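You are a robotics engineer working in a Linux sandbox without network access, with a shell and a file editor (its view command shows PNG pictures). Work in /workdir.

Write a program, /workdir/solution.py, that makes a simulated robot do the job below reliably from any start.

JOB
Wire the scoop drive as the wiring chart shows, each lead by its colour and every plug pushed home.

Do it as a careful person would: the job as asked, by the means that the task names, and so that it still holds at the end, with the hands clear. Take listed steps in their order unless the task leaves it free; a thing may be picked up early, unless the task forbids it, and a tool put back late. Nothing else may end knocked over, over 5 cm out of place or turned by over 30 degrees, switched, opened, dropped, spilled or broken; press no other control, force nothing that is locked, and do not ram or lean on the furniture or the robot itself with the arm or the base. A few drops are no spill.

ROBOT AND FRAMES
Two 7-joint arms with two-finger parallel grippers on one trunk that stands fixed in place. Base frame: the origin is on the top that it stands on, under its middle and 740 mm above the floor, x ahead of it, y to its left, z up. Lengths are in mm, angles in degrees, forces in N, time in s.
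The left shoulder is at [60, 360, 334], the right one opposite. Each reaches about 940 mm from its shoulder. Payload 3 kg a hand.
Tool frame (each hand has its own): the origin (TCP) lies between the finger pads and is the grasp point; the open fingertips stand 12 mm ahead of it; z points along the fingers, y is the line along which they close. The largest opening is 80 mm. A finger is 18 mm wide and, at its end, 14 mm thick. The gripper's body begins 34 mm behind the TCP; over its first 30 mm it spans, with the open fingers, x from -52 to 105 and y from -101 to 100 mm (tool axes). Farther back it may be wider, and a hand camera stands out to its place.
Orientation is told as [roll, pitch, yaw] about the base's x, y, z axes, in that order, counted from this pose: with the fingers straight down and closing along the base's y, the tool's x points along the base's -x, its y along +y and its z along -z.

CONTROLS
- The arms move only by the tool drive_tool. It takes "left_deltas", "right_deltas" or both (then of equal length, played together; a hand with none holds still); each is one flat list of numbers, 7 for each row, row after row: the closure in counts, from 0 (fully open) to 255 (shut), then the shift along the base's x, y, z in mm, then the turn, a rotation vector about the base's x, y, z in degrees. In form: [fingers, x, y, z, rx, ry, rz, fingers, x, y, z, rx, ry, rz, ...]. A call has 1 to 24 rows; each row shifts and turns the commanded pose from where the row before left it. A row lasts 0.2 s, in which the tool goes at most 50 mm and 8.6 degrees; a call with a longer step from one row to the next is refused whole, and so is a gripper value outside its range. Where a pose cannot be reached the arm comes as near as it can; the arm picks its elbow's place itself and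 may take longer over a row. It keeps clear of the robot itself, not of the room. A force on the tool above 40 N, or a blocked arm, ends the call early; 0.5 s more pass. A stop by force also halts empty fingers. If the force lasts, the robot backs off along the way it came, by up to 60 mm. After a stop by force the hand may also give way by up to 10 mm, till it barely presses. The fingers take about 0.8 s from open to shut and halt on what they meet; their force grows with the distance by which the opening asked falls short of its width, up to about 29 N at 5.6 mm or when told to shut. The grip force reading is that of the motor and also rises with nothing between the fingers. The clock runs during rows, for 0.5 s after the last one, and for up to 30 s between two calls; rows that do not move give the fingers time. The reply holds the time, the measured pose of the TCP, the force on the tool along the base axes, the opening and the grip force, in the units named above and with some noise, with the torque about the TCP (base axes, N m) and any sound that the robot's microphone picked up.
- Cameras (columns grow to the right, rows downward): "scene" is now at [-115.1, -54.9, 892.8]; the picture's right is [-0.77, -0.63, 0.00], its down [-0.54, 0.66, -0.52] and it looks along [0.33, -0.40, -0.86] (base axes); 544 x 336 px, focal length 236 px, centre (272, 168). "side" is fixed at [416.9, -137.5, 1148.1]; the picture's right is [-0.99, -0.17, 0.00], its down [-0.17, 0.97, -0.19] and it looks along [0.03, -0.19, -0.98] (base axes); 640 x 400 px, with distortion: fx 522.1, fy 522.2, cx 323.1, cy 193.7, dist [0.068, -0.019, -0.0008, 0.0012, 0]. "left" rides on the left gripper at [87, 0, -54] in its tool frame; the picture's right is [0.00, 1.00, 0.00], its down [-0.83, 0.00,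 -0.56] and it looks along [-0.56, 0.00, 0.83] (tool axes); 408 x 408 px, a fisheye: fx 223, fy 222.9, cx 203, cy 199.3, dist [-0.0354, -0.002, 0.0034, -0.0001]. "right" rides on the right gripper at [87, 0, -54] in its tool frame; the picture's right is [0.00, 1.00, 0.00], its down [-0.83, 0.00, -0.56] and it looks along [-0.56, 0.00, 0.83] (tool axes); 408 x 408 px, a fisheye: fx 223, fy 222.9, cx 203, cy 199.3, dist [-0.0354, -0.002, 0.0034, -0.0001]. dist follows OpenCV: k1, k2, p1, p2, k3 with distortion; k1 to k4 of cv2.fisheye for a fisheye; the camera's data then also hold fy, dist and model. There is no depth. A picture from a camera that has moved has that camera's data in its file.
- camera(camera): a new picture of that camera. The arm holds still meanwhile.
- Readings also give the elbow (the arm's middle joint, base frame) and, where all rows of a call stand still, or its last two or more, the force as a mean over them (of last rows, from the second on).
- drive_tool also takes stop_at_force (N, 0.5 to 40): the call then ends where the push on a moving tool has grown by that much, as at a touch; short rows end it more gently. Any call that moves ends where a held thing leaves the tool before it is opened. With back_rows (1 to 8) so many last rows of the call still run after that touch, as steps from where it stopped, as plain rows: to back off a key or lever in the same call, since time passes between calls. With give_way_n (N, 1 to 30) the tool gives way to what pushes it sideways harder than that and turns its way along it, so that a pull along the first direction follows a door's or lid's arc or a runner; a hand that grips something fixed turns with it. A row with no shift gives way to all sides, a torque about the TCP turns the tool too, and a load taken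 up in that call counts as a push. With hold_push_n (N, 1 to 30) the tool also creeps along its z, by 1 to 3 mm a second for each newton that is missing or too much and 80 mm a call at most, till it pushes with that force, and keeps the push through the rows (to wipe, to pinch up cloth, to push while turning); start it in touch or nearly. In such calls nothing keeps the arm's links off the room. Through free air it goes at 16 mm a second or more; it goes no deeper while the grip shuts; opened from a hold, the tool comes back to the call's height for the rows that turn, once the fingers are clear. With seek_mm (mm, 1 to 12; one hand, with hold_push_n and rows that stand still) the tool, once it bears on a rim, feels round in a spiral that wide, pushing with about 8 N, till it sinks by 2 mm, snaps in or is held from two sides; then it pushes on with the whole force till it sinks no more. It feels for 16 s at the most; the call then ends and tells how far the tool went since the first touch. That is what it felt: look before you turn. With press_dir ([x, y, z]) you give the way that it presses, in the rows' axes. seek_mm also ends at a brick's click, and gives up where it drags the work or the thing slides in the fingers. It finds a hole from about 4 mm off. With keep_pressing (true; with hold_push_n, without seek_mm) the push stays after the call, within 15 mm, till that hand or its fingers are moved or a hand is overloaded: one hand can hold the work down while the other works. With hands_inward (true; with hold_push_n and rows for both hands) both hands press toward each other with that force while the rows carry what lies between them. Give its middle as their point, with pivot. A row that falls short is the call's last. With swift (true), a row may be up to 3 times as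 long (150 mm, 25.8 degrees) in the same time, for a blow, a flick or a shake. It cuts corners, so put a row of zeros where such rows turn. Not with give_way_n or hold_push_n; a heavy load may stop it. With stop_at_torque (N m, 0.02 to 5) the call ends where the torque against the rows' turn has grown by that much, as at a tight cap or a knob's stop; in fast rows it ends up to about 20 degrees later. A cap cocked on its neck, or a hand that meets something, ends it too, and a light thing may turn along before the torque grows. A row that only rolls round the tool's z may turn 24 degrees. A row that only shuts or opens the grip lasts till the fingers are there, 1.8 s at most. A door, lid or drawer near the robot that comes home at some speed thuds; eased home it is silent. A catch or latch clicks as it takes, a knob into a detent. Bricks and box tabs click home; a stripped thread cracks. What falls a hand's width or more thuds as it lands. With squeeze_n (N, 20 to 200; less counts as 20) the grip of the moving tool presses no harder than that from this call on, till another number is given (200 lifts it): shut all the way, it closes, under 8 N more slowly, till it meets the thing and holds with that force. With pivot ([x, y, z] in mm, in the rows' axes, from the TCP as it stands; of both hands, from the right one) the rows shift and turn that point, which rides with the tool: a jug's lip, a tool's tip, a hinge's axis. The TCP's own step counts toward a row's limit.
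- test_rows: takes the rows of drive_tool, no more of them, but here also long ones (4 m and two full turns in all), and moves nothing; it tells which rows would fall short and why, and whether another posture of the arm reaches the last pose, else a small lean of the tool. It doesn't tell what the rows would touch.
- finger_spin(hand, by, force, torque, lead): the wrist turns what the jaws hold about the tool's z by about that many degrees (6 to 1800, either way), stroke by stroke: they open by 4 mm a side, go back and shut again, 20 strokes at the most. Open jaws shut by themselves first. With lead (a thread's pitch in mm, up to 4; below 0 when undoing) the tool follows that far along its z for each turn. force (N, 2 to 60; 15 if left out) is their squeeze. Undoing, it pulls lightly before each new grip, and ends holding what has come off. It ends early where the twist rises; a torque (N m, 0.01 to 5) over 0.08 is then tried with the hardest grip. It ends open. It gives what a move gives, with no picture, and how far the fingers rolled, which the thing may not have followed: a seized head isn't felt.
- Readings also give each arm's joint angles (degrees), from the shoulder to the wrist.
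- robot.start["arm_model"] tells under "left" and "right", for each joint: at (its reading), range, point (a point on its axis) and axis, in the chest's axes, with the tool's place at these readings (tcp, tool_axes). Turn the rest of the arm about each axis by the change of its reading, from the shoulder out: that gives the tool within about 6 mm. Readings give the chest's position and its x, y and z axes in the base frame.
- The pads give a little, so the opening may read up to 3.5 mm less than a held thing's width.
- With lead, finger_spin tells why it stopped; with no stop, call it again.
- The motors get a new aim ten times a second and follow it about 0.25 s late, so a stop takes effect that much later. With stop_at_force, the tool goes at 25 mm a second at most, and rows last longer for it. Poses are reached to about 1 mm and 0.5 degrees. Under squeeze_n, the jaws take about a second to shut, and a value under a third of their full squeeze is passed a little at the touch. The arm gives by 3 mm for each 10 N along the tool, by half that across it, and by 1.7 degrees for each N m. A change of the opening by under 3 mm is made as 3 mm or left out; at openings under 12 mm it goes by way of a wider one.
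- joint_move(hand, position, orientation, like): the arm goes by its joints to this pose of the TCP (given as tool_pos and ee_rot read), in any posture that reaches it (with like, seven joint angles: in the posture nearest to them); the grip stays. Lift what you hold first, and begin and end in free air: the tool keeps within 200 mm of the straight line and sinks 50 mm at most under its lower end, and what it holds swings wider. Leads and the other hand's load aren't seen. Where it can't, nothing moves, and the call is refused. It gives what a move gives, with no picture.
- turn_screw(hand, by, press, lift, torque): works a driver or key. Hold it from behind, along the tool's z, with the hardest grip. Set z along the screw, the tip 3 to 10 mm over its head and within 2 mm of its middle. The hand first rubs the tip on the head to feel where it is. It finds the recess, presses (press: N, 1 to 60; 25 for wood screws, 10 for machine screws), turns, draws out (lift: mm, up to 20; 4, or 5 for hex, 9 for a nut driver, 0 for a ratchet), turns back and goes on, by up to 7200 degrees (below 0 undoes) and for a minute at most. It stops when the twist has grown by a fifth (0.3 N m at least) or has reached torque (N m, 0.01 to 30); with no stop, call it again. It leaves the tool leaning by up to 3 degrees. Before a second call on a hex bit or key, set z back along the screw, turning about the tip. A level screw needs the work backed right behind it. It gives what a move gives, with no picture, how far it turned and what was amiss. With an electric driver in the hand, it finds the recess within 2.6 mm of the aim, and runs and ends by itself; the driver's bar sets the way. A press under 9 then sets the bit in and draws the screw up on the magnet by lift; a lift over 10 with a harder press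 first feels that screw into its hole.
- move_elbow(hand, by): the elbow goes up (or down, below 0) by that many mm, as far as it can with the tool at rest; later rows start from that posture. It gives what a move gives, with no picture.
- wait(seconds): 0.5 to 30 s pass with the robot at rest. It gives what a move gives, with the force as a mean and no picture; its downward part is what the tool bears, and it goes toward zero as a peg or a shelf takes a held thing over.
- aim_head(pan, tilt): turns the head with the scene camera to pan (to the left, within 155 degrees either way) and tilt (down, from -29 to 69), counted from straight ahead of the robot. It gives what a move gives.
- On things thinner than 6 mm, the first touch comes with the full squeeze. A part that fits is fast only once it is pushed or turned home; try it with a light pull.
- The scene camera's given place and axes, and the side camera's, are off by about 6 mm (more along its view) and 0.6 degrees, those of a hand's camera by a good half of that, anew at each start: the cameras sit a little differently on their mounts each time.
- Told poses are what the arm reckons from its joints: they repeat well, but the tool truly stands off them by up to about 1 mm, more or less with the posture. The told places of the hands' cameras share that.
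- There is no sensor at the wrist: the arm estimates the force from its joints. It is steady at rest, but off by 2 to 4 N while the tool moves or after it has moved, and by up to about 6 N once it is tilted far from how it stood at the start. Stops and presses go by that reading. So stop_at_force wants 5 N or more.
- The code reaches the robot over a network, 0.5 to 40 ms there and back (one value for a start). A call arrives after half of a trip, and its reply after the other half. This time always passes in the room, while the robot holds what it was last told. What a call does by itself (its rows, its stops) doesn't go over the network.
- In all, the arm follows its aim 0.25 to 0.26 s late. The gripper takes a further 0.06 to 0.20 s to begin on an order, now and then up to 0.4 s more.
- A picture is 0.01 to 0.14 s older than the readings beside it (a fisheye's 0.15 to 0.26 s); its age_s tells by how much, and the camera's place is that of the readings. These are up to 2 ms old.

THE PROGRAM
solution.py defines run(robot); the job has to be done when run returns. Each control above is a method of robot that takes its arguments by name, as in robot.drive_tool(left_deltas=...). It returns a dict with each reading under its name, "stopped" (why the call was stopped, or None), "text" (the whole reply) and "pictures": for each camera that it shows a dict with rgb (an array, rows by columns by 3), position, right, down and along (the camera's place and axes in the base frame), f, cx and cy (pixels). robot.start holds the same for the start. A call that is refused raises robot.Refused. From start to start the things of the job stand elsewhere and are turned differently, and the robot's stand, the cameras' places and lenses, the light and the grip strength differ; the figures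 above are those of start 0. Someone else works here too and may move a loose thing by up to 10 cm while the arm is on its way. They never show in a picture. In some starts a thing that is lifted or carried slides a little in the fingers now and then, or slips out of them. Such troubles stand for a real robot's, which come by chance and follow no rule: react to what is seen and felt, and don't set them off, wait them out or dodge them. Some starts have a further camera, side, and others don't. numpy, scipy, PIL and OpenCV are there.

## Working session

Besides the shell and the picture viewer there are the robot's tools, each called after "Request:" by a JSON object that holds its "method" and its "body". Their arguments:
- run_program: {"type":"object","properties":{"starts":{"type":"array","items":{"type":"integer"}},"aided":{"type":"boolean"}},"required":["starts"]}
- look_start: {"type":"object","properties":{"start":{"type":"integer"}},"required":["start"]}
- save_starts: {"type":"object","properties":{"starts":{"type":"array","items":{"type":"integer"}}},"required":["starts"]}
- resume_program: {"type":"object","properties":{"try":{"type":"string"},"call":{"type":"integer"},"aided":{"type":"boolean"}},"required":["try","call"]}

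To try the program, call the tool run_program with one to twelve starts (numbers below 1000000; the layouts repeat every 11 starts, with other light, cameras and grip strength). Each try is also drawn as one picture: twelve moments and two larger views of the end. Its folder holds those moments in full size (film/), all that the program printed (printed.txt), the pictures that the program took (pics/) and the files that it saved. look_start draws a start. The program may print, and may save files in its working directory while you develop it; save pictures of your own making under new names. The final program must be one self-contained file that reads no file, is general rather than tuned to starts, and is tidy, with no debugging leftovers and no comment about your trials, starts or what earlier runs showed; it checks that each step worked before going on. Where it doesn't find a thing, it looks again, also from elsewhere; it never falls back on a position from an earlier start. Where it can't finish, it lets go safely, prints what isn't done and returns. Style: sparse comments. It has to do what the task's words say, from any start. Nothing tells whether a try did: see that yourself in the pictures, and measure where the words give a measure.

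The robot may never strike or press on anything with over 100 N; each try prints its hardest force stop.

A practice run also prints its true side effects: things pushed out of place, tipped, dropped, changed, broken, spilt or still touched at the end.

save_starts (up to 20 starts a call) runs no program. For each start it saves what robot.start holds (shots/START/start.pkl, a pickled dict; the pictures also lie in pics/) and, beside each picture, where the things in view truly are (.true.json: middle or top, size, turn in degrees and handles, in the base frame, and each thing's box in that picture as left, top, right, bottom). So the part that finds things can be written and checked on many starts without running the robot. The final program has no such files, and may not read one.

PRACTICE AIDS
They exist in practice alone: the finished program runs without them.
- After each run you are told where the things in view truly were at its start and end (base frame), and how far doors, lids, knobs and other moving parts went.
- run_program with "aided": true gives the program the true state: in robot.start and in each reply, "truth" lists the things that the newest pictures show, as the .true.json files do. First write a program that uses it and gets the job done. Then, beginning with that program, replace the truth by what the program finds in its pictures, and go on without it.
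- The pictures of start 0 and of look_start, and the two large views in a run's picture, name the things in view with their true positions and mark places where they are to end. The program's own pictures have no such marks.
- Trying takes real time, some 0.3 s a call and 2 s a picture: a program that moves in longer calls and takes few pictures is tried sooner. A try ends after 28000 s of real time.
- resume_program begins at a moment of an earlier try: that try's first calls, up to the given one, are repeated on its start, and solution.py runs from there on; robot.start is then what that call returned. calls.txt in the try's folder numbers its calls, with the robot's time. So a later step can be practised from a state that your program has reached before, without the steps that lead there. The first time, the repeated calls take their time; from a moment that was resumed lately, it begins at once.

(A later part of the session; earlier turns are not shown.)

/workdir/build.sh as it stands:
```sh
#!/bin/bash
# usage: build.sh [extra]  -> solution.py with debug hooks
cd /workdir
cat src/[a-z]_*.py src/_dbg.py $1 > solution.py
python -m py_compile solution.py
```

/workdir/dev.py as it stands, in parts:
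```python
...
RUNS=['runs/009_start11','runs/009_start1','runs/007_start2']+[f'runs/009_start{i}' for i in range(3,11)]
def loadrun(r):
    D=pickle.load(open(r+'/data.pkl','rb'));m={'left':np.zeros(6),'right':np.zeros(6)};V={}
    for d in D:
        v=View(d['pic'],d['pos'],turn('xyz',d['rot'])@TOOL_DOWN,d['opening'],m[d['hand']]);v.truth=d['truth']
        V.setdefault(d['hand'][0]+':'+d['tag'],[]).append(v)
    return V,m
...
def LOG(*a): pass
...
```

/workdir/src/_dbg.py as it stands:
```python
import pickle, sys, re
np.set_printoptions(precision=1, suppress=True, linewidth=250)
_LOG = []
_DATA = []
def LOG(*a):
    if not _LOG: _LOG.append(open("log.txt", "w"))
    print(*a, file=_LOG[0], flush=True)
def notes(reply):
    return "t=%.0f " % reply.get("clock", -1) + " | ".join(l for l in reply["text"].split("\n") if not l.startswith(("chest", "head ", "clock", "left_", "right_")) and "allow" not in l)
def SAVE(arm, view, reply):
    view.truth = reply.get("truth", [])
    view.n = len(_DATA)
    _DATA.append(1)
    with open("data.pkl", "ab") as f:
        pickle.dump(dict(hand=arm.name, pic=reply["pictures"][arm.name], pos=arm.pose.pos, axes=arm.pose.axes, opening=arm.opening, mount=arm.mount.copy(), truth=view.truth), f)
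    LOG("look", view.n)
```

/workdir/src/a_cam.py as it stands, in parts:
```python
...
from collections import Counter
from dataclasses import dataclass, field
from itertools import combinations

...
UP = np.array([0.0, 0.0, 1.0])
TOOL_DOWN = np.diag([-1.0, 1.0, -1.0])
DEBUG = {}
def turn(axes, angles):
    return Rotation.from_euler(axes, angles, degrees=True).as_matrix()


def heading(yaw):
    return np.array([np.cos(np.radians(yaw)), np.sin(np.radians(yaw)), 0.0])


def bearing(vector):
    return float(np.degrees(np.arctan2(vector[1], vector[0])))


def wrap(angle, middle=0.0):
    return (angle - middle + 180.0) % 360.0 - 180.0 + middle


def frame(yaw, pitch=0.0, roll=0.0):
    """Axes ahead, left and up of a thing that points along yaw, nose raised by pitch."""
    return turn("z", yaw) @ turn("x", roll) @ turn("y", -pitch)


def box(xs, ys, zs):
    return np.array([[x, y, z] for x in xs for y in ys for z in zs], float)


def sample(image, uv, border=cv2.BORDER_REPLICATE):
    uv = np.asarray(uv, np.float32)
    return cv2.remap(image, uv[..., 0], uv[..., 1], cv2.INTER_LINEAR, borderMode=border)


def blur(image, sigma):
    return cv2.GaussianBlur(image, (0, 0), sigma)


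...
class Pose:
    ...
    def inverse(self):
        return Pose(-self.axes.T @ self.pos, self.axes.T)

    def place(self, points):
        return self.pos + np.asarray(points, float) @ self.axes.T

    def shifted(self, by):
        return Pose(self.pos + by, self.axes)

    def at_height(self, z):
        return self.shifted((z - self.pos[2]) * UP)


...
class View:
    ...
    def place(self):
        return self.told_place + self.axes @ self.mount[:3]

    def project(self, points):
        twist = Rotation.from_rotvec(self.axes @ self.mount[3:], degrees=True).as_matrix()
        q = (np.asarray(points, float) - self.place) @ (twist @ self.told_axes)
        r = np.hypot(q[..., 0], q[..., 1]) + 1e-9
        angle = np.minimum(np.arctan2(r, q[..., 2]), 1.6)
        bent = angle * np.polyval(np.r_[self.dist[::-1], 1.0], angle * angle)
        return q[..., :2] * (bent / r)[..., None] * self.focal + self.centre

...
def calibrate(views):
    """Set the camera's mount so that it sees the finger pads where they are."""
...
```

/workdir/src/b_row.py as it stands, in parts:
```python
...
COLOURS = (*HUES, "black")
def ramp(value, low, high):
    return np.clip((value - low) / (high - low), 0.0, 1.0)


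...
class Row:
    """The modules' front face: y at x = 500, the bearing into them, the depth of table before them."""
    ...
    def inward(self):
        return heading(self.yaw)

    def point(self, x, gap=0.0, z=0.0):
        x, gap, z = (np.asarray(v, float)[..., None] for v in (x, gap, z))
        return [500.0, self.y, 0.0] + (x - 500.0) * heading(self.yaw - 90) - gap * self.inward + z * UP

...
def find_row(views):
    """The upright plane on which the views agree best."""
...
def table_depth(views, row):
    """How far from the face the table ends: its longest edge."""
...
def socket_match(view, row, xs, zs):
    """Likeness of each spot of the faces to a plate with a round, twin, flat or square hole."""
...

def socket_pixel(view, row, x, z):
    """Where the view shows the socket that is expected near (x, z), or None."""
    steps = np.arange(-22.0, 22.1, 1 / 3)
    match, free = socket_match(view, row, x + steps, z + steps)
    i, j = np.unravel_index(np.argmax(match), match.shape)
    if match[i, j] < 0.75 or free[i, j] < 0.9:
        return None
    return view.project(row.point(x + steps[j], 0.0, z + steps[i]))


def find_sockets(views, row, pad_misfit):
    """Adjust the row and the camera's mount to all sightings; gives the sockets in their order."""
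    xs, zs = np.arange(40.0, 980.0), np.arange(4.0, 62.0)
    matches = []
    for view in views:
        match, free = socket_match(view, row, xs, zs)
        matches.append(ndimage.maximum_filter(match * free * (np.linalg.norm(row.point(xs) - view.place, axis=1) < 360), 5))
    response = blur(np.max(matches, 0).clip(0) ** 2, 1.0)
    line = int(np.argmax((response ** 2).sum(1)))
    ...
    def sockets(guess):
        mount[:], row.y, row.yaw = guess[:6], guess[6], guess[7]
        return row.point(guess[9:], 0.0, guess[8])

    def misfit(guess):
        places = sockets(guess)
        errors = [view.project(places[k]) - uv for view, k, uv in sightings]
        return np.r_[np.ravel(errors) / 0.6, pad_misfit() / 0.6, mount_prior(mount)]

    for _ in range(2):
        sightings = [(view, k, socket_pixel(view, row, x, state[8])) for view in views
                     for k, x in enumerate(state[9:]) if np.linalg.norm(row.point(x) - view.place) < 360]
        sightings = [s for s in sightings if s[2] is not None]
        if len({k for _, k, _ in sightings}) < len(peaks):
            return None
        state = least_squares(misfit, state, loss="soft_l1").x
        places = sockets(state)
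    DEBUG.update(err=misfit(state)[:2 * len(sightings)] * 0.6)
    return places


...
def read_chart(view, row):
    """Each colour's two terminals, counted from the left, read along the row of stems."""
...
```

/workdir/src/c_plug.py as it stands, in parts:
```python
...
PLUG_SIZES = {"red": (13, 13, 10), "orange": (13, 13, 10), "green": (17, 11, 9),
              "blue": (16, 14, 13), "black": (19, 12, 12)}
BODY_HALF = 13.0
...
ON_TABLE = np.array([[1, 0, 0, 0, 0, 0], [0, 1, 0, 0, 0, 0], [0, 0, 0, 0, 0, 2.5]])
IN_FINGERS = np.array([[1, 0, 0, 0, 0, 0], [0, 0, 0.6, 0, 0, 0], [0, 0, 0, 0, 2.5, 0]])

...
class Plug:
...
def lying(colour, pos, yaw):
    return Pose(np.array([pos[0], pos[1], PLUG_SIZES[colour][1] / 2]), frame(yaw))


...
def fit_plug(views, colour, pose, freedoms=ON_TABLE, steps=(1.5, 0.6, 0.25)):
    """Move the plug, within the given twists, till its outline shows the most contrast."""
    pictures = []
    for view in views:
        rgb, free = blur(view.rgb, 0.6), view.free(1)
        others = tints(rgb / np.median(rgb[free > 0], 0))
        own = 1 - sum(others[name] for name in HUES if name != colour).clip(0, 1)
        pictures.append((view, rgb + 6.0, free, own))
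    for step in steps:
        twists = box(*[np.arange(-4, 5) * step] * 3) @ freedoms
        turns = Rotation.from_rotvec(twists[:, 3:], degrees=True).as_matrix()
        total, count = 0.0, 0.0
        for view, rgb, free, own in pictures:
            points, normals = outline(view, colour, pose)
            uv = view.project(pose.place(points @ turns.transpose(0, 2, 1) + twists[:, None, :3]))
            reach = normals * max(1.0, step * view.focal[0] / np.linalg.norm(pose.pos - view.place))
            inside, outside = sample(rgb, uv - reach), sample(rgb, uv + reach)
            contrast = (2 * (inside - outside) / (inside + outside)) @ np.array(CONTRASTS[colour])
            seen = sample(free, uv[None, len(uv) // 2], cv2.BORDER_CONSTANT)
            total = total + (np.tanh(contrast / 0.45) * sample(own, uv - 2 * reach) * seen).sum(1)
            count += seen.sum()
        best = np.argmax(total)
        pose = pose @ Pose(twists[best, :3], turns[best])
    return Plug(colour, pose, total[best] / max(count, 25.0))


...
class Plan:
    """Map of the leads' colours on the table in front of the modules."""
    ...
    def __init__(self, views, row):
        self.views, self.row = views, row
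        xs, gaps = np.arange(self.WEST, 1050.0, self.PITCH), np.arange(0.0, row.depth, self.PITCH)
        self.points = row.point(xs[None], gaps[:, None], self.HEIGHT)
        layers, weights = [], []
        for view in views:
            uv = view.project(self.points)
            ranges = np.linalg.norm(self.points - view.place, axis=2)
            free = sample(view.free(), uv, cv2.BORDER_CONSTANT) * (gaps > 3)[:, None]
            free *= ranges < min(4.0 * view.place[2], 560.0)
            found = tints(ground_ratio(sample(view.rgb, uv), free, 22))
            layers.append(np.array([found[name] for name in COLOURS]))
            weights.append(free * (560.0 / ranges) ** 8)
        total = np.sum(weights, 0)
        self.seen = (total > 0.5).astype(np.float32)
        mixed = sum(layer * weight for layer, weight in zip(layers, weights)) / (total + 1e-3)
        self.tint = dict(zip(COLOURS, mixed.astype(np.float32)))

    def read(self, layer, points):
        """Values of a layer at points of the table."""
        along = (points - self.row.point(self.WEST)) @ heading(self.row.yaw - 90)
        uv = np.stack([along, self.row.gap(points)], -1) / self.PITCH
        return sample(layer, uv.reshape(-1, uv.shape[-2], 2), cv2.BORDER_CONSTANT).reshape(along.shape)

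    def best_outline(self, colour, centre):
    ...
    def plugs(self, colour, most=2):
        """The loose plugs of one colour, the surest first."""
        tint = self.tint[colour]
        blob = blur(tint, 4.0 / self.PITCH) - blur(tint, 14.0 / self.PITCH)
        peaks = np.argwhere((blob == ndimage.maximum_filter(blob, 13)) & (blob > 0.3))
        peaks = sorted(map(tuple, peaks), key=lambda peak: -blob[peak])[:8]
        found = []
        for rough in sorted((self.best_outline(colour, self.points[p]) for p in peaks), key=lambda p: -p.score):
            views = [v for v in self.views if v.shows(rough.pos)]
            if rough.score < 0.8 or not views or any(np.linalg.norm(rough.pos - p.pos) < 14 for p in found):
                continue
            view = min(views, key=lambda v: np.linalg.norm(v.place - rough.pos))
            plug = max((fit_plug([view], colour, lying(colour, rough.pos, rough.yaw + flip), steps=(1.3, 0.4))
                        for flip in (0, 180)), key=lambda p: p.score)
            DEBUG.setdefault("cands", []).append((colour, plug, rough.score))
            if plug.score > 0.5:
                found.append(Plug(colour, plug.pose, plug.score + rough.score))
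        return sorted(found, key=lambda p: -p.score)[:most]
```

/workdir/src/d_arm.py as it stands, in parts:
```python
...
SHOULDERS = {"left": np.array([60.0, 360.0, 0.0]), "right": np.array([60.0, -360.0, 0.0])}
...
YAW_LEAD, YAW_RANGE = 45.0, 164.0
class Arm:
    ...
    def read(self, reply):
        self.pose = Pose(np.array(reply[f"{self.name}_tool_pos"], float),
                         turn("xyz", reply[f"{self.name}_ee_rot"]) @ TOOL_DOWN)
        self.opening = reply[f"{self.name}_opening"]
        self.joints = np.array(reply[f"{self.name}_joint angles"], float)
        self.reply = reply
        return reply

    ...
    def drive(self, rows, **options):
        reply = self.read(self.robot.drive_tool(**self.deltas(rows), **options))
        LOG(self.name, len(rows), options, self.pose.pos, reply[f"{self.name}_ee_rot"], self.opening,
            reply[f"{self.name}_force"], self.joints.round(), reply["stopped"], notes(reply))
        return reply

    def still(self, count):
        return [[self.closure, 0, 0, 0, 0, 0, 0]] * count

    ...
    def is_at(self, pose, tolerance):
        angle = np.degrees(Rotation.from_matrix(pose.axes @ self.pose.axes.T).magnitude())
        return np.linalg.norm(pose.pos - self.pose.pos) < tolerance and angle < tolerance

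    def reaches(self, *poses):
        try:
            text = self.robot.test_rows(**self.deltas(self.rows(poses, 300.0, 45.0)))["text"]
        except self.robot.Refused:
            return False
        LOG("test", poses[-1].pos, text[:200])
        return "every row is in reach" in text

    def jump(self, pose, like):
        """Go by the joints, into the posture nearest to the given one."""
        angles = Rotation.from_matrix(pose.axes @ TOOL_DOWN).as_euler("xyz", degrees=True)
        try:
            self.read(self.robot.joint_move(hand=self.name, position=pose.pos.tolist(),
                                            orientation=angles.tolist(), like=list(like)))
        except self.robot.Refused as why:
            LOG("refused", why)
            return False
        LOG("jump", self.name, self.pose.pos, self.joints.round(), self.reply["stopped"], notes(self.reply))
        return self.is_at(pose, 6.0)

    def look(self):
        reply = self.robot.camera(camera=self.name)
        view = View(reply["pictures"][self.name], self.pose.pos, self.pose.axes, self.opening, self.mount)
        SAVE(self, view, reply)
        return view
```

```bash
cd /workdir
python - <<'EOF'
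s=open('src/a_cam.py').read()
s=s.replace('''    return np.array([np.cos(np.radians(yaw)), np.sin(np.radians(yaw)), 0.0])
''','''    return np.stack([np.cos(np.radians(yaw)), np.sin(np.radians(yaw)), np.zeros(np.shape(yaw))], -1)
''').replace('''    return float(np.degrees(np.arctan2(vector[1], vector[0])))
''','''    return np.degrees(np.arctan2(vector[..., 1], vector[..., 0]))


def span(vector):
    """Length as seen from above."""
    return np.hypot(vector[..., 0], vector[..., 1])
''').replace("from dataclasses import dataclass, field","from dataclasses import dataclass").replace("from itertools import combinations","from functools import partial\nfrom itertools import combinations")
open('src/a_cam.py','w').write(s)
s=open('src/b_row.py').read()
old=s[s.index('def socket_pixel'):s.index('def find_sockets')]
s=s.replace(old,'''def sight_socket(view, row, x, z, bare=0.9):
    """Where on the faces the view shows the socket that is expected near (x, z), or None."""
    steps = np.arange(-22.0, 22.1, 1 / 3)
    match, free = socket_match(view, row, x + steps, z + steps)
    i, j = np.unravel_index(np.argmax(match), match.shape)
    if match[i, j] < 0.75 or free[i, j] < bare:
        return None
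    return row.point(x + steps[j], 0.0, z + steps[i])


''').replace("(view, k, socket_pixel(view, row, x, state[8]))","(view, k, sight_socket(view, row, x, state[8]))").replace("sightings = [s for s in sightings if s[2] is not None]","sightings = [(view, k, view.project(spot)) for view, k, spot in sightings if spot is not None]")
open('src/b_row.py','w').write(s)
s=open('src/c_plug.py').read()
s=s.replace('''        self.tint = dict(zip(COLOURS, mixed.astype(np.float32)))
''','''        self.tint = dict(zip(COLOURS, mixed.astype(np.float32)))
        bulk = {name: tint + 2.0 * ramp(blur(tint, 3.0 / self.PITCH), 0.6, 0.8) for name, tint in self.tint.items()}
        self.litter = {name: blur(sum(bulk.values()) - bulk[name], 11.0 / self.PITCH) for name in COLOURS}
''').replace('''        return sample(layer, uv.reshape(-1, uv.shape[-2], 2), cv2.BORDER_CONSTANT).reshape(along.shape)
''','''        return ndimage.map_coordinates(layer, uv.reshape(-1, 2).T[::-1], order=1).reshape(along.shape)
''').replace('''            DEBUG.setdefault("cands", []).append((colour, plug, rough.score))
''','')
open('src/c_plug.py','w').write(s)
EOF
cat > src/e_plan.py <<'EOF'


# ---------------------------------------------------------------- choosing moves

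# From the middle of one plug to that of the other.
LEAD_LENGTHS = {"red": 314.0, "orange": 314.0, "black": 366.0, "green": 373.0, "blue": 457.0}
# Outline of the gripper's body: ahead of the fingers (away from the camera) and to their left.
HAND_OUTLINE = np.vstack([box((-28, 28), (-101, 101), [0]), box((-105, 52), (-45, 45), [0])])
WRIST_LENGTH, WRIST_NEAREST, WRIST_FARTHEST = 210.0, 285.0, 785.0


@dataclass(frozen=True)
class Grip:
    """A plug held by its sides, the wrist leaning to its tail, the camera over tail or nose."""
    hand: str
    lean: float
    reverse: bool = False

    def tool(self, colour):
        """The tool's pose in the plug's frame; the fingertips pass over cables on the table."""
        sin, cos = np.sin(np.radians(self.lean)), np.cos(np.radians(self.lean))
        height = 4.5 + 12.0 * cos + 9.0 * abs(sin) - PLUG_SIZES[colour][1] / 2
        return Pose(np.array([-1.0 - 12.0 * sin, 0.0, height]),
                    frame(0.0, self.lean) @ turn("z", 180.0 * self.reverse) @ TOOL_DOWN)


RIGHT, RIGHT_REVERSE = Grip("right", 12.0), Grip("right", -16.0, True)
LEFT, LEFT_REVERSE = Grip("left", 12.0), Grip("left", 8.0, True)
GRIP_COSTS = {RIGHT: 0.0, RIGHT_REVERSE: 2.0, LEFT: 25.0, LEFT_REVERSE: 25.0}


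@dataclass(eq=False)
class Socket:
    colour: str
    pos: np.ndarray
    grip: Grip
    twin: "Socket" = None
    filled: bool = False

    @property
    def is_east(self):
        return self.pos[0] > self.twin.pos[0]

    def unwound(self, yaw):
        """The plug's bearing, counted so that turning it to 90 leaves no loop in the lead."""
        return wrap(yaw, -20.0 if self.is_east else 200.0)


def grip_for(row, socket_pos):
    """The right arm's own base keeps it, and then the left camera, from the nearest sockets."""
    distance = span(socket_pos - 120.0 * row.inward - SHOULDERS["right"])
    return LEFT_REVERSE if distance < 180.0 else LEFT if distance < 240.0 else RIGHT


def trail(pos, yaw, path, length):
    """Where a plug ends up when its lead's other end goes along the path; also the slack left."""
    for start, end in zip(path, path[1:]):
        for share in np.linspace(0.1, 1.0, 10):
            away = pos - (start + share * (end - start))
            pull = (span(away) - length).clip(0)
            pos = pos - pull[..., None] * heading(bearing(away))
            yaw = yaw + wrap(bearing(away) - yaw) * (1 - np.exp(-pull / 40.0))
    slack = (length - span(pos - path[-1])).clip(0)
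    return pos + 0.25 * slack[..., None] * heading(yaw), yaw, slack


@dataclass
class Move:
    value: float
    kind: str
    plug: Plug
    socket: Socket
    grip: Grip = RIGHT
    spot: np.ndarray = None
    yaw: float = 0.0


class Planner:
    """Weighs what can be done with a lead by how easily its plugs can be taken afterwards."""

    def __init__(self, plan, sockets):
        self.plan, self.row, self.sockets = plan, plan.row, sockets
        xs, gaps = np.meshgrid(np.arange(300.0, 880.0, 15.0), np.arange(120.0, self.row.depth - 45.0, 12.0))
        self.spots = self.row.point(xs.ravel(), gaps.ravel())

    def margins(self, grip, pos, yaw):
        """How clear the hand is of the modules there, and how far within its reach (mm)."""
        ahead, left, sin = heading(yaw), heading(yaw + 90.0), np.sin(np.radians(grip.lean))
        corners = np.array([pos + ((-x if grip.reverse else x) - 34.0 * sin) * ahead + y * left
                            for x, y, _ in HAND_OUTLINE])
        shoulder = SHOULDERS[grip.hand]
        stretch = span(pos - WRIST_LENGTH * sin * ahead - shoulder)
        twist = yaw - 180.0 * grip.reverse - bearing(pos - shoulder) - YAW_LEAD
        reach = np.min([stretch - WRIST_NEAREST, WRIST_FARTHEST - stretch, 2.0 * (YAW_RANGE - 6.0 - abs(twist)),
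                        span(corners - SHOULDERS["right"]).min(0) - 120.0], 0)
        return self.row.gap(corners).min(0) - 5.0, reach

    def fits(self, grip, pos, yaw):
        return np.min(self.margins(grip, pos, yaw), 0) > 0

    def wrist_wise(self, grip, pos, yaw):
        """The plug's bearing, counted so that the wrist is within its range."""
        return wrap(yaw, bearing(pos - SHOULDERS[grip.hand]) + YAW_LEAD + 180.0 * grip.reverse)

    def litter(self, colour, pos):
        return 100.0 * self.plan.read(self.plan.litter[colour], pos)

    def prospect(self, socket, pos, yaw, grip=None):
        """How well a plug for this socket would lie there; 30 at best."""
        clear, reach = self.margins(grip or socket.grip, pos,
                                    self.wrist_wise(grip, pos, yaw) if grip else socket.unwound(yaw))
        brink = self.row.depth - 45.0 - self.row.gap(pos)
        return np.min([clear.clip(-15.0, 30.0), reach, brink], 0) - self.litter(socket.colour, pos)

    def loose(self, colour):
        """The lead's plugs that lie in view, each with the socket on its own side."""
        free = [s for s in self.sockets if s.colour == colour and not s.filled]
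        plugs = sorted(self.plan.plugs(colour, len(free)), key=lambda p: p.pos[0])
        if len(plugs) == 1 and len(free) == 2 and abs(plugs[0].yaw) < 90.0:
            free = free[1:]
        return list(zip(plugs, free))

    def insertion(self, plug, socket, other):
        yaw = socket.unwound(plug.yaw)
        if not self.fits(socket.grip, plug.pos, yaw):
            return None
        if socket.twin.filled:
            return Move(30.0, "insert", plug, socket, socket.grip, plug.pos, yaw)
        spots = np.vstack([plug.pos, self.spots])
        yaws = np.clip(socket.unwound(bearing(spots - other.pos)), min(yaw, 90.0), max(yaw, 90.0))
        before = socket.pos - 50.0 * self.row.inward
        pos, turned, slack = trail(other.pos, other.yaw, [plug.pos, spots, before], LEAD_LENGTHS[plug.colour] - 15.0)
        value = self.prospect(socket.twin, pos, turned) - 0.3 * (slack - 50.0).clip(0)
        value -= 0.02 * (span(spots - plug.pos) + span(spots - before) - span(plug.pos - before))
        value[1:][self.margins(socket.grip, spots, yaws)[1][1:] < 0] = -np.inf
        best = np.argmax(value)
        return Move(value[best], "insert", plug, socket, socket.grip, spots[best], yaws[best])

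    def relocation(self, plug, socket, other, grip):
        """Lay this plug where it, or the one that it tows, is easier to take."""
        yaw = self.wrist_wise(grip, plug.pos, plug.yaw)
        if not self.fits(grip, plug.pos, yaw):
            return None
        spots, length = self.spots, LEAD_LENGTHS[plug.colour]
        yaws = wrap(bearing(spots - other.pos), yaw)
        if socket.twin.filled:
            stretch = span(spots - other.pos) / (length - 60.0)
            value = self.prospect(socket, spots, yaws) - 300.0 * (abs(stretch - 0.8) - 0.12).clip(0)
        else:
            pos, turned, slack = trail(other.pos, other.yaw, [plug.pos, spots], length)
            towed = self.prospect(socket.twin, pos, turned) - self.litter(plug.colour, spots)
            value = np.maximum(towed + 0.03 * (self.row.gap(spots) - 240.0), self.prospect(socket, spots, yaws) - 25.0)
            value -= 0.3 * (slack - 30.0).clip(0)
        value[~self.fits(grip, spots, yaws) | (span(spots - plug.pos) < 25.0)] = -np.inf
        value -= 0.02 * span(spots - plug.pos)
        best = np.argmax(value)
        return Move(value[best] - 20.0 - GRIP_COSTS[grip], "relocate", plug, socket, grip, spots[best], yaws[best])

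    def raking(self, plug, socket):
        """Push the plug square to the row, out of the modules' shade or the other leads' way."""
        gap, x = self.row.gap(plug.pos), plug.pos[0]
        filled = [abs(s.pos[0] - x) for s in self.sockets if s.filled]
        if not 270.0 < x < 915.0 or gap < 22.0 or (gap < 70.0 and min(filled, default=99.0) < 45.0):
            return None
        gaps = np.arange(125.0, self.row.depth - 60.0, 8.0)
        spots, yaws = self.row.point(x, gaps), np.full(len(gaps), plug.yaw)
        value = np.max([self.prospect(socket, spots, yaws)]
                       + [self.prospect(socket, spots, yaws, grip) - 20.0 - cost for grip, cost in GRIP_COSTS.items()], 0)
        value -= 0.1 * abs(gaps - gap)
        value[(abs(gaps - gap) < 20.0) | ((gaps < gap) & (gap > self.row.depth - 40.0))] = -np.inf
        best = np.argmax(value)
        return Move(value[best] - 20.0, "rake", plug, socket, spot=spots[best])

    def moves(self, colour):
        ends = self.loose(colour)
        moves = []
        for plug, socket in ends:
            if socket.twin.filled:
                other = Plug(colour, lying(colour, socket.twin.pos - 60.0 * self.row.inward, 90.0))
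            else:
                unseen = lying(colour, plug.pose.place([-LEAD_LENGTHS[colour], 0.0, 0.0]), plug.yaw + 180.0)
                other = next((p for p, _ in ends if p is not plug), Plug(colour, unseen))
            picks = [self.insertion(plug, socket, other)]
            picks += [self.relocation(plug, socket, other, grip) for grip in GRIP_COSTS]
            for move in filter(None, picks):
                move.value -= 0.5 * self.litter(colour, plug.pos)
            moves += [*picks, self.raking(plug, socket)]
        return [move for move in moves if move and move.value > -np.inf]
EOF
cat > src/f_job.py <<'EOF'


# ---------------------------------------------------------------- the job

SURVEY, TRAVEL, CARRY = 240.0, 110.0, 75.0
LEFT_HOME, LEFT_GATE = tool([450, 150, 480], 0), tool([300, -60, 420], -60)
RIGHT_GATE, RIGHT_HOME = tool([450, -450, 330], 0), tool([-170, -688, 400], -125)
# The round neck behind the body can be held with the hand rolled, which lengthens the reach.
NECK_AXES = frame(0.0, 10.0, -18.0) @ TOOL_DOWN
NECK_GRIP = Pose(np.array([-24.0, 0.0, 0.0]) - 6.0 * NECK_AXES[:, 2], NECK_AXES)
MOST_MOVES = 60


class Setback(Exception):
    """A step did not work; the leads are looked at again."""


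class Job:
    def __init__(self, robot):
        self.left, self.right = Arm(robot, "left"), Arm(robot, "right")
        self.arm = self.right
        self.row, self.sockets = None, []
        self.in_hand = None
        self.detours, self.setbacks = Counter(), []

    # ---- arms

    def go(self, *poses, **options):
        if not self.arm.move(*poses, **options):
            raise Setback(self.arm.reply["stopped"] or "the arm fell short")

    def rise(self, z=TRAVEL):
        if self.arm.pose.pos[2] < z - 2.0:
            self.arm.move(self.arm.pose.at_height(z))

    def view_from(self, pose, **options):
        self.rise()
        self.arm.move(pose, rest=2, **options)
        return self.arm.look()

    def calibrate_camera(self, pose):
        views = [self.view_from(pose, opening=0.0)]
        for opening in (80.0, 23.0):
            self.arm.move(rest=6, opening=opening)
            views.append(self.arm.look())
        return calibrate(views[1:])

    def use(self, hand):
        """Only one arm works at a time; the other waits out of its way."""
        if hand == self.arm.name:
            return
        if hand == "left":
            self.rise(SURVEY)
            self.go(RIGHT_GATE)
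            if not self.right.jump(RIGHT_HOME):
                raise Setback("the right arm cannot make way")
            self.arm = self.left
            self.go(LEFT_GATE, tool(self.row.point(300, 110, SURVEY), -90, -10))
            if not self.left.mount.any():
                self.calibrate_camera(tool(self.row.point(330, 120, 70), -90, -10))
        else:
            self.rise()
            self.go(tool(self.row.point(300, 60, 350), -60), LEFT_GATE, LEFT_HOME)
            self.left.straighten()
            self.arm = self.right
            if not self.right.jump(RIGHT_GATE):
                raise Setback("the right arm cannot come back")

    # ---- looking

    def study(self):
        """Find the row of modules and its sockets, and read the chart."""
        self.left.move(self.left.pose.at_height(440), LEFT_HOME)
        for shift in (0.0, 30.0, -25.0):
            high = [self.view_from(tool([x + shift, -330, SURVEY], 90, -10, roll), opening=80.0)
                    for x, roll in ((780, 5), (550, 0), (380, 20))]
            row = find_row(high)
            low = [self.view_from(tool(row.point(x + shift, 70, 100), 90, 25, roll))
                   for x, roll in ((380, 20), (460, 0), (620, 0), (780, 0))]
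            chart = read_chart(self.view_from(tool(row.point(500 + shift, 120, 270 - shift), 90, 38)), row)
            self.right.mount[:] = 0.0
            places = find_sockets(high + low, row, self.calibrate_camera(tool(row.point(600 + shift, 170, 70), 90, -10)))
            LOG("STUDY", row, chart, places if places is None else places[:, [0, 2]].T, self.right.mount)
            if chart and places is not None:
                break
        else:
            return False
        row.depth = table_depth(high, row)
        self.row = row
        for colour, terminals in sorted(chart.items(), key=lambda item: item[1]):
            west, east = (Socket(colour, places[k], grip_for(row, places[k])) for k in terminals)
            west.twin, east.twin = east, west
            self.sockets += [west, east]
        return True

    def survey(self, effort):
        """Map the table; with more effort from lower down, then with the left hand too."""
        views = []
        if effort >= 2:
            self.use("left")
            views += [self.view_from(tool(self.row.point(x, 100, 220), -90, -10), opening=0.0) for x in (330, 230)]
        self.use("right")
        stations = ((740, SURVEY, 5), (430, SURVEY, 10)) if effort == 0 else \
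            ((820, 170, -12), (680, 170, 0), (540, 170, 0), (400, 170, 20))
        for x, z, roll in stations:
            views.append(self.view_from(tool(self.row.point(x, 170, z), 90, -10, roll), opening=0.0))
            if z == SURVEY:
                self.arm.straighten()
        return Planner(Plan(views, self.row), self.sockets)

    # ---- handling

    def pick(self, plug, grip):
        self.use(grip.hand)
        arm, colour = self.arm, plug.colour
        width = PLUG_SIZES[colour][0]
        self.rise()
        self.go((plug.pose @ grip.tool(colour)).at_height(TRAVEL), opening=width + 18.0, rest=2)
        view = arm.look()
        seen = fit_plug([view], colour, plug.pose, steps=(1.5, 1.5, 0.6, 0.25))
        LOG("CLOSE", seen.pos - plug.pos, "%.0f %.2f" % (wrap(seen.yaw - plug.yaw), seen.score), TRUTH(view, seen))
        if seen.score < 0.45:
            raise Setback("the plug is not where it was")
        grasp = seen.pose @ grip.tool(colour)
        self.go(grasp.shifted(22.0 * UP), opening=width + 8.0)
        arm.move(grasp, stop_at_force=12)
        if not arm.is_at(grasp, 3.0):
            raise Setback("something is in the fingers' way")
        arm.move(rest=5, opening=0.0)
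        if abs(arm.opening - width + 1.0) > 1.5:
            raise Setback("the fingers did not close on the plug")
        self.in_hand = grip.tool(colour).inverse()

    def holding(self, pose):
        """The tool's pose that brings the held plug to this one."""
        return pose @ self.in_hand.inverse()

    def carry(self, *poses, step=25.0, **options):
        opening = self.arm.opening
        arrived = self.arm.move(*poses, step=step, **options)
        if self.arm.opening < opening - 3.0:
            self.in_hand = None
            raise Setback("the plug slipped out")
        if not arrived:
            raise Setback(self.arm.reply["stopped"] or "the arm fell short")

    def release(self):
        self.arm.move(rest=3, opening=self.arm.opening + 9.0)
        self.in_hand = None

    def lay_down(self, colour, spot, yaw):
        rest = self.holding(lying(colour, spot, yaw))
        self.carry(self.arm.pose.at_height(max(CARRY, self.arm.pose.pos[2])), rest.at_height(CARRY),
                   rest.shifted(16.0 * UP))
        self.arm.move(rest.shifted(1.5 * UP), stop_at_force=10)
        self.release()
        self.rise()

    def relocate(self, move):
        self.pick(move.plug, move.grip)
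        self.lay_down(move.plug.colour, move.spot, move.yaw)

    def rake(self, move):
        """Push the plug over the table with the fingertips."""
        self.use("right")
        row, plug = self.row, move.plug
        x, gap, goal = plug.pos[0], row.gap(plug.pos), row.gap(move.spot)
        way = np.sign(goal - gap)
        roll = np.interp(x, (330.0, 420.0, 820.0, 900.0), (14.0, 0.0, 0.0, -18.0))
        opening = 10.0 if abs(roll) < 5.0 else 0.0
        tips = box((-9, 9), (-14 - opening / 2, 14 + opening / 2), [12])

        def fingers_at(gap):
            pose = tool(row.point(x, gap), 90, np.interp(gap, (58.0, 100.0), (26.0, 10.0)), roll)
            return pose.at_height(2.0 - pose.place(tips)[:, 2].min())

        extent = abs(plug.pose.axes[:, :2].T @ row.inward) @ [20.0, PLUG_SIZES[plug.colour][0] / 2]
        start = max(gap - way * (extent + 18.0), 17.0)
        self.rise()
        self.go(fingers_at(start).at_height(TRAVEL), fingers_at(start).shifted(25.0 * UP), opening=opening)
        self.arm.move(fingers_at(start), stop_at_force=12)
        if not self.arm.is_at(fingers_at(start), 6.0):
            raise Setback("something is in the fingers' way")
        end = goal - way * (extent + 6.0)
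        self.go(*(fingers_at(g) for g in np.linspace(start, end, 2 + int(abs(end - start) / 15.0))[1:]))
        self.arm.move(fingers_at(end - way * 6.0).shifted(20.0 * UP))

    # ---- plugging in

    def seat(self, socket, short=0.0, roll=0.0):
        """The tool's pose with the held plug that far short of home."""
        return self.holding(Pose(socket.pos - (BODY_HALF + short) * self.row.inward, frame(self.row.yaw, 0.0, roll)))

    def approach(self, socket):
        """Bring the nose before the socket; gives the roll that the arm needs there."""
        arm, nose = self.arm, PLUG_SIZES[socket.colour][2]
        if socket.grip.reverse:
            for roll, room in ((0.0, 14.0), (0.0, 6.0), (12.0, 5.0), (20.0, 4.0), (26.0, 4.0)):
                near = self.seat(socket, nose + room, roll)
                path = near.shifted(heading(self.row.yaw - 90) * 130.0).at_height(TRAVEL), near.at_height(TRAVEL), near
                if arm.reaches(*path):
                    self.carry(*path[:2], near.shifted(20.0 * UP))
                    self.carry(near, step=10.0, rest=2)
                    return roll
            raise Setback("the socket is out of reach")
        self.carry(self.seat(socket, 80.0).at_height(CARRY), self.seat(socket, nose + 22.0), rest=2)
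        return 0.0

    def check_hold(self, colour):
        """See how the plug sits in the fingers, and allow for it."""
        view = self.arm.look()
        expected = self.arm.pose @ self.in_hand
        seen = fit_plug([view], colour, expected, IN_FINGERS, (1.0, 0.3))
        change = expected.inverse() @ seen.pose
        pitch = np.degrees(np.arcsin(change.axes[2, 0]))
        LOG("HOLD", change.pos, "%.1f %.2f" % (pitch, seen.score), TRUTH(view, Plug(colour, expected)))

    def push_home(self, force=24.0, **options):
        reply = self.arm.drive(self.arm.still(10), hold_push_n=force, press_dir=self.row.inward.tolist(), **options)
        return "snap" in reply["text"]

    def feel_in(self, socket, roll, force):
        nose = PLUG_SIZES[socket.colour][2]
        self.carry(self.seat(socket, nose + 3.0, roll), step=12.0)
        snapped = self.push_home(force, seek_mm=4)
        LOG("SEEK", socket.colour, socket.pos[0].round(), self.arm.pose.pos - self.seat(socket, 0, roll).pos, snapped, notes(self.arm.reply)[:150])
        return snapped

    def back_out(self, socket, roll=0.0, room=4.0):
        short = self.row.gap(self.arm.pose.pos) - self.row.gap(self.seat(socket, 0.0, roll).pos)
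        self.carry(self.arm.pose.shifted((short - PLUG_SIZES[socket.colour][2] - room) * self.row.inward), step=6.0, rest=1)

    def insert_by_neck(self, socket):
        """For a socket at the end of the reach: rest the plug in its twin and take it by the neck."""
        arm, row, rest, nose = self.arm, self.row, socket.twin, PLUG_SIZES[socket.colour][2]
        if rest.filled:
            raise Setback("the socket is out of reach")
        self.approach(rest)
        self.feel_in(rest, 0.0, 8.0)
        resting = Pose((arm.pose @ self.in_hand).pos, frame(row.yaw))
        if row.gap(resting.pos) > BODY_HALF + nose - 5.0:
            raise Setback("the plug did not go in")
        arm.move(rest=4, opening=arm.opening + 13.0)
        self.in_hand = None
        self.go(arm.pose.shifted(-21.0 * row.inward), resting @ NECK_GRIP, step=10.0)
        arm.move(rest=6, opening=0.0)
        if not 4.0 < arm.opening < 9.0:
            raise Setback("the fingers did not close on the neck")
        self.in_hand = NECK_GRIP.inverse()
        self.back_out(rest, room=26.0)
        aim = socket.pos + resting.pos + row.gap(resting.pos) * row.inward - rest.pos
        first = sight_socket(arm.look(), row, rest.pos[0], rest.pos[2], bare=0.0)
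        self.carry(self.seat(rest, 70.0).at_height(CARRY), self.seat(socket, 70.0).at_height(CARRY),
                   self.seat(socket, nose + 26.0), rest=2)
        second = sight_socket(arm.look(), row, socket.pos[0], socket.pos[2], bare=0.0)
        if first is not None and second is not None:
            aim += (second - socket.pos) - (first - rest.pos)
        LOG("NECK", resting.pos, first, second, aim)
        for across, up in ((0, 0), (1.5, 0), (-1.5, 0), (0, 1.8), (0, -1.8), (2, 1.8), (-2, 1.8), (2, -1.8), (-2, -1.8)):
            offset = aim - socket.pos + across * heading(row.yaw - 90) + up * UP
            self.carry(self.seat(socket, nose + 4.0).shifted(offset), step=8.0, rest=1)
            arm.move(self.seat(socket, nose - 6.0).shifted(offset), step=2.0, stop_at_force=7)
            LOG("PECK", arm.pose.pos - self.seat(socket).pos)
            if row.gap(arm.pose.pos) < row.gap(self.seat(socket, nose - 1.0).pos) and self.push_home():
                return
            self.back_out(socket)
        raise Setback("the plug did not go in")

    def insert(self, move):
        socket, colour = move.socket, move.socket.colour
        self.pick(move.plug, move.grip)
        self.carry(self.arm.pose.at_height(CARRY), self.holding(lying(colour, move.spot, move.yaw)).at_height(CARRY))
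        if socket.grip is RIGHT and not self.arm.reaches(self.seat(socket, 80.0).at_height(CARRY), self.seat(socket, -3.0)):
            self.insert_by_neck(socket)
        else:
            roll = self.approach(socket)
            for force in (24.0, 30.0):
                self.check_hold(colour)
                if self.feel_in(socket, roll, force):
                    break
                self.back_out(socket, roll, 4.0 if socket.grip.reverse else 22.0)
            else:
                raise Setback("the plug did not click home")
        socket.filled = True
        self.release()
        self.arm.move(self.arm.pose.shifted(30.0 * UP - 8.0 * self.row.inward))

    # ---- the whole

    def let_go(self, move):
        """After a setback: lay down what is still held, where it came from."""
        try:
            if self.in_hand is not None:
                if self.row.gap(self.arm.pose.pos) < 45.0 and self.arm.pose.pos[2] < CARRY:
                    self.arm.move(self.arm.pose.shifted(-15.0 * self.row.inward), step=6.0)
                self.rise(TRAVEL)
                self.lay_down(move.plug.colour, move.plug.pos, move.plug.yaw)
        except Setback:
            pass
        if self.arm.pose.pos[2] < TRAVEL - 2.0 or self.in_hand is not None:
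            self.release()
        self.rise()

    def choose(self, planner):
        """Finish a lead that is begun; else free the leads by the modules; else take the next."""
        waiting = [s for s in self.sockets if not s.filled]
        options = {}
        for colour in dict.fromkeys(s.colour for s in sorted(waiting, key=lambda s: not s.twin.filled)):
            moves = []
            for move in planner.moves(colour):
                tries = sum(c == colour and (k == "rake") == (move.kind == "rake") and span(pos - move.plug.pos) < 15.0
                            for c, k, pos in self.setbacks)
                move.value -= 30.0 * tries + 10.0 * self.detours[colour] * (move.kind != "insert")
                if tries < 3:
                    moves.append(move)
            LOG("  ", colour, [(m.kind[:3], m.plug.pos[0].round().item(), round(m.value)) for m in moves])
            if moves:
                options[colour] = moves
        ranked = sorted(options.values(), key=lambda moves: (
            self.detours[moves[0].socket.colour] // 5, not moves[0].socket.twin.filled,
            any(move.kind != "rake" for move in moves)))
        return max(ranked[0], key=lambda move: move.value) if ranked else None

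    def wire(self):
        effort = 0
        for _ in range(MOST_MOVES):
            if all(s.filled for s in self.sockets):
                return
            move = self.choose(self.survey(effort))
            if move is None:
                effort += 1
                if effort > 2:
                    return
                continue
            effort = 0
            colour = move.plug.colour
            LOG("MOVE", move.kind, colour, "(%.0f,%.0f,%.0f)" % (move.plug.pos[0], self.row.gap(move.plug.pos), move.plug.yaw), move.grip.hand + "R" * move.grip.reverse,
                "s%.0f via (%.0f,%.0f,%.0f) v%.0f" % (move.socket.pos[0], move.spot[0], self.row.gap(move.spot), move.yaw, move.value))
            try:
                getattr(self, move.kind)(move)
                self.detours[colour] = 0 if move.kind == "insert" else self.detours[colour] + 1
            except Setback as why:
                LOG("SETBACK", why, self.arm.pose.pos, self.arm.opening, self.arm.joints.round())
                self.setbacks.append((colour, move.kind, move.plug.pos))
                self.detours[colour] += 1
                self.let_go(move)


def run(robot):
    job = Job(robot)
    if not job.study():
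        print("Not done: the sockets or the wiring chart could not be made out.")
        return
    job.wire()
    job.use("right")
    for x, roll in ((380, 20), (460, 0), (620, 0), (780, 0)):
        job.view_from(tool(job.row.point(x, 60, 110), 90, 5, roll), opening=80.0)
    job.rise(SURVEY)
    missing = [s.colour for s in job.sockets if not s.filled]
    LOG("END", missing)
    if missing:
        print("Not done: plugs still out:", ", ".join(missing))
EOF
python - <<'EOF'
s=open('/workdir/src/d_arm.py').read()
old=s[s.index('    def jump('):s.index('    def look(')]
s=s.replace(old,'''    def jump(self, pose):
        """Go by the joints, into the plain posture with the elbow straight above the arm's line."""
        azimuth = bearing(pose.pos - SHOULDERS[self.name])
        like = [azimuth, 0.0, 0.0, 115.0, 0.0, 65.0, azimuth - self.yaw(pose)]
        angles = Rotation.from_matrix(pose.axes @ TOOL_DOWN).as_euler("xyz", degrees=True)
        try:
            self.read(self.robot.joint_move(hand=self.name, position=pose.pos.tolist(),
                                            orientation=angles.tolist(), like=[float(q) for q in like]))
        except self.robot.Refused as why:
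            LOG("REFUSED", why)
            return False
        LOG("jump", self.name, self.pose.pos, self.joints.round(), self.reply["stopped"], notes(self.reply))
        return self.is_at(pose, 6.0)

    def straighten(self):
        if abs(self.joints[2]) > 20.0 or abs(self.joints[4]) > 45.0:
            self.jump(self.pose)

''')
open('/workdir/src/d_arm.py','w').write(s)
s=open('/workdir/src/c_plug.py').read()
s=s.replace("IN_FINGERS = np.array([[1, 0, 0, 0, 0, 0], [0, 0, 0.6, 0, 0, 0], [0, 0, 0, 0, 2.5, 0]])","IN_FINGERS = np.array([[0, 0, 1, 0, 0, 0], [0, 0, 0, 0, 3, 0]])")
s=s.replace("twists = box(*[np.arange(-4, 5) * step] * 3) @ freedoms","twists = step * np.array(list(product(range(-4, 5), repeat=len(freedoms))), float) @ freedoms")
open('/workdir/src/c_plug.py','w').write(s)
s=open('/workdir/src/a_cam.py').read()
s=s.replace("from functools import partial\nfrom itertools import combinations","from itertools import combinations, product")
open('/workdir/src/a_cam.py','w').write(s)
EOF
cat >> src/_dbg.py <<'EOF'
def TRUTH(view, plug):
    T = [t for t in view.truth if t["name"] == plug.colour + " plug"]
    if not T: return ""
    t = min(T, key=lambda t: np.linalg.norm(np.array(t["centre"]) - plug.pos))
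    yaw = t["yaw"] + 90
    p = np.array(t["centre"]) + heading(yaw) * (12 - PLUG_SIZES[plug.colour][2]) / 2
    return "true %s yaw %.0f tilt %s %s" % (plug.pose.inverse().place(p), wrap(yaw - plug.yaw), t["tilt"], t["foot_top_z"])
EOF
./build.sh && cat > t.py <<'EOF'
from dev import *
import time
for r in RUNS:
    V,m=loadrun(r)
    S=[V[k][0] for k in ('r:s0','r:s1','r:s2')];row=Row(-200 if r.endswith('t2') else -150,90.,298.)
    calibrate([V['r:c80'][0],V['r:c20'][0]])
    xs=np.array([140,252,318,415,465,515,565,662,728,840.])+50*r.endswith('start1')
    so=[]
    for c,ks in dict(red=(0,1),orange=(2,3),black=(4,7),green=(5,8),blue=(6,9)).items():
        w,e=(Socket(c,row.point(xs[k],0,34),grip_for(row,row.point(xs[k],0,34))) for k in ks);w.twin,e.twin=e,w;so+=[w,e]
    t=time.time();P=Planner(Plan(S,row),so);out=[]
    for c in ('red','orange','black','green','blue'):
        M=P.moves(c)
        if not M: out.append(c+' NONE');continue
        b=max(M,key=lambda m:m.value);out.append('%s %s%s(%d,%d)>(%d,%d) %d'%(c[:3],b.kind[:3],b.grip.hand[0]+'R'*b.grip.reverse,b.plug.pos[0],row.gap(b.plug.pos),b.spot[0],row.gap(b.spot),b.value))
    print(r[-7:],' | '.join(out),'%.1fs'%(time.time()-t))
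EOF
python t.py
```

```text
start11 red rakr(300,61)>(300,133) -9 | ora relrR(400,107)>(660,228) 1 | bla rakr(830,136)>(830,172) 5 | gre insr(546,171)>(435,252) 16 | blu insr(687,269)>(870,143) 19 4.1s
_start1 red rakr(507,160)>(507,189) 6 | ora rakr(607,61)>(607,149) 0 | bla rakr(855,30)>(855,140) -4 | gre insr(544,110)>(495,252) 16 | blu insr(831,209)>(870,191) 8 4.4s
_start2 red rakr(443,257)>(443,205) -15 | ora rakr(456,51)>(456,173) -2 | bla rakr(850,75)>(850,140) 3 | gre insr(763,111)>(763,111) 17 | blu rakr(760,240)>(760,212) 7 4.3s
_start3 red rakr(308,65)>(308,133) -7 | ora rakr(429,145)>(429,173) 7 | bla rakr(561,107)>(561,149) 5 | gre rakr(785,179)>(785,156) 7 | blu insr(659,213)>(855,119) 27 4.8s
_start4 red rakr(310,80)>(310,133) -4 | ora rakr(450,78)>(450,141) -1 | bla rakr(525,64)>(525,141) 2 | gre insr(826,252)>(690,119) 21 | blu insr(660,154)>(870,155) 26 3.4s
_start5 red rakr(468,74)>(468,133) 0 | ora rakr(420,30)>(420,141) -1 | bla insr(446,197)>(446,197) 29 | gre insr(564,223)>(495,180) 17 | blu insr(649,229)>(870,191) 5 3.4s
_start6 red rakr(492,208)>(492,125) -13 | ora rakr(449,32)>(449,141) -1 | bla rakr(563,115)>(563,141) 6 | gre insr(492,158)>(510,120) 20 | blu insr(764,268)>(870,131) 12 3.5s
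_start7 red relr(508,268)>(615,144) -29 | ora rakr(495,71)>(495,149) 2 | bla insr(440,110)>(420,192) 25 | gre rakr(470,37)>(470,149) -1 | blu insr(718,266)>(870,155) 23 4.2s
_start8 red rakr(324,46)>(324,149) 0 | ora relr(395,110)>(750,251) 0 | bla insr(521,108)>(420,252) 14 | gre insr(822,238)>(690,119) 23 | blu insr(699,235)>(705,119) 27 3.6s
_start9 red rakr(334,138)>(334,165) 6 | ora relr(431,110)>(705,252) 0 | bla rakr(451,162)>(451,141) 6 | gre insr(556,154)>(465,252) 21 | blu insr(789,219)>(870,131) 12 3.8s
start10 red rakr(300,60)>(300,125) -12 | ora rakr(427,151)>(427,173) 7 | bla rakr(770,102)>(770,172) 2 | gre insr(541,204)>(465,204) 20 | blu insr(790,262)>(855,119) 28 4.1s
```

```bash
cd /workdir && python - <<'EOF'
s=open('src/e_plan.py').read()
old=s[s.index('    def raking('):]
s=s.replace(old,'''    def picks(self, plug, socket, other):
        """The best of each kind of move that begins by taking this plug."""
        moves = [self.insertion(plug, socket, other)]
        moves += [self.relocation(plug, socket, other, grip) for grip in GRIP_COSTS]
        moves = [move for move in moves if move and move.value > -np.inf]
        for move in moves:
            move.value -= 0.5 * self.litter(plug.colour, plug.pos)
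        return moves

    def rakings(self, plug, socket, other):
        """Push the plug square to the row, out of the modules' shade or the other leads' way."""
        gap, x = self.row.gap(plug.pos), plug.pos[0]
        beside = min((abs(s.pos[0] - x) for s in self.sockets if s.filled), default=np.inf)
        if not 270.0 < x < 915.0 or not 22.0 < gap < self.row.depth - 15.0 or (gap < 70.0 and beside < 45.0):
            return []
        moves = []
        for goal in np.arange(130.0, self.row.depth - 70.0, 15.0):
            spot = self.row.point(x, goal)
            then = self.picks(Plug(plug.colour, lying(plug.colour, spot, plug.yaw)), socket, other)
            if then and abs(goal - gap) > 20.0:
                value = max(move.value for move in then) - 15.0 - 0.15 * abs(goal - gap)
                moves.append(Move(value, "rake", plug, socket, spot=spot))
        return sorted(moves, key=lambda move: -move.value)[:1]

    def moves(self, colour):
        ends = self.loose(colour)
        moves = []
        for plug, socket in ends:
            if socket.twin.filled:
                other = Plug(colour, lying(colour, socket.twin.pos - 60.0 * self.row.inward, 90.0))
            else:
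                unseen = lying(colour, plug.pose.place([-LEAD_LENGTHS[colour], 0.0, 0.0]), plug.yaw + 180.0)
                other = next((p for p, _ in ends if p is not plug), Plug(colour, unseen))
            moves += self.picks(plug, socket, other) + self.rakings(plug, socket, other)
        return moves
''')
open('src/e_plan.py','w').write(s)
EOF
./build.sh; python t.py
```

```text
start11 red rakr(300,61)>(300,130) -24 | ora relrR(400,107)>(660,228) 1 | bla rakr(477,48)>(477,130) 0 | gre insr(546,171)>(435,252) 16 | blu insr(687,269)>(870,143) 19 4.8s
_start1 red relr(507,160)>(480,144) -17 | ora relr(299,125)>(330,156) -16 | bla rakr(492,61)>(492,130) -41 | gre insr(544,110)>(495,252) 16 | blu insr(831,209)>(870,191) 8 6.1s
_start2 red relr(443,257)>(435,120) -43 | ora rakr(456,51)>(456,130) -28 | bla rakr(850,75)>(850,129) -38 | gre insr(763,111)>(763,111) 17 | blu relr(760,240)>(750,215) -16 5.5s
_start3 red rakr(308,65)>(308,130) -23 | ora relr(429,145)>(675,252) 4 | bla insr(561,107)>(435,252) -11 | gre rakr(424,82)>(424,175) -13 | blu insr(659,213)>(855,119) 27 5.2s
_start4 red rakr(310,80)>(310,130) -20 | ora rakr(450,78)>(450,130) -19 | bla rakr(525,64)>(525,130) -39 | gre insr(826,252)>(690,119) 21 | blu insr(660,154)>(870,155) 26 5.2s
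_start5 red rakr(468,74)>(468,130) -18 | ora rakr(420,30)>(420,130) -25 | bla insr(446,197)>(446,197) 29 | gre insr(564,223)>(495,180) 17 | blu insr(649,229)>(870,191) 5 4.8s
_start6 red relr(492,208)>(615,132) -16 | ora rakr(449,32)>(449,130) -24 | bla insr(563,115)>(435,252) -3 | gre insr(492,158)>(510,120) 20 | blu insr(764,268)>(870,131) 12 4.9s
_start7 red relr(508,268)>(615,144) -29 | ora rakr(495,71)>(495,145) -22 | bla insr(440,110)>(420,192) 25 | gre rakr(842,46)>(842,129) -46 | blu insr(718,266)>(870,155) 23 5.6s
_start8 red rakr(324,46)>(324,145) -32 | ora relr(395,110)>(750,251) 0 | bla insr(521,108)>(420,252) 14 | gre insr(822,238)>(690,119) 23 | blu insr(699,235)>(705,119) 27 5.4s
_start9 red relrR(334,138)>(690,204) -2 | ora relr(431,110)>(705,252) 0 | bla relr(451,162)>(315,228) -14 | gre insr(556,154)>(465,252) 21 | blu insr(789,219)>(870,131) 12 5.5s
start10 red rakr(300,60)>(300,130) -27 | ora relr(427,151)>(735,227) 1 | bla rakr(770,102)>(770,129) -22 | gre insr(541,204)>(465,204) 20 | blu insr(790,262)>(855,119) 28 5.8s
```

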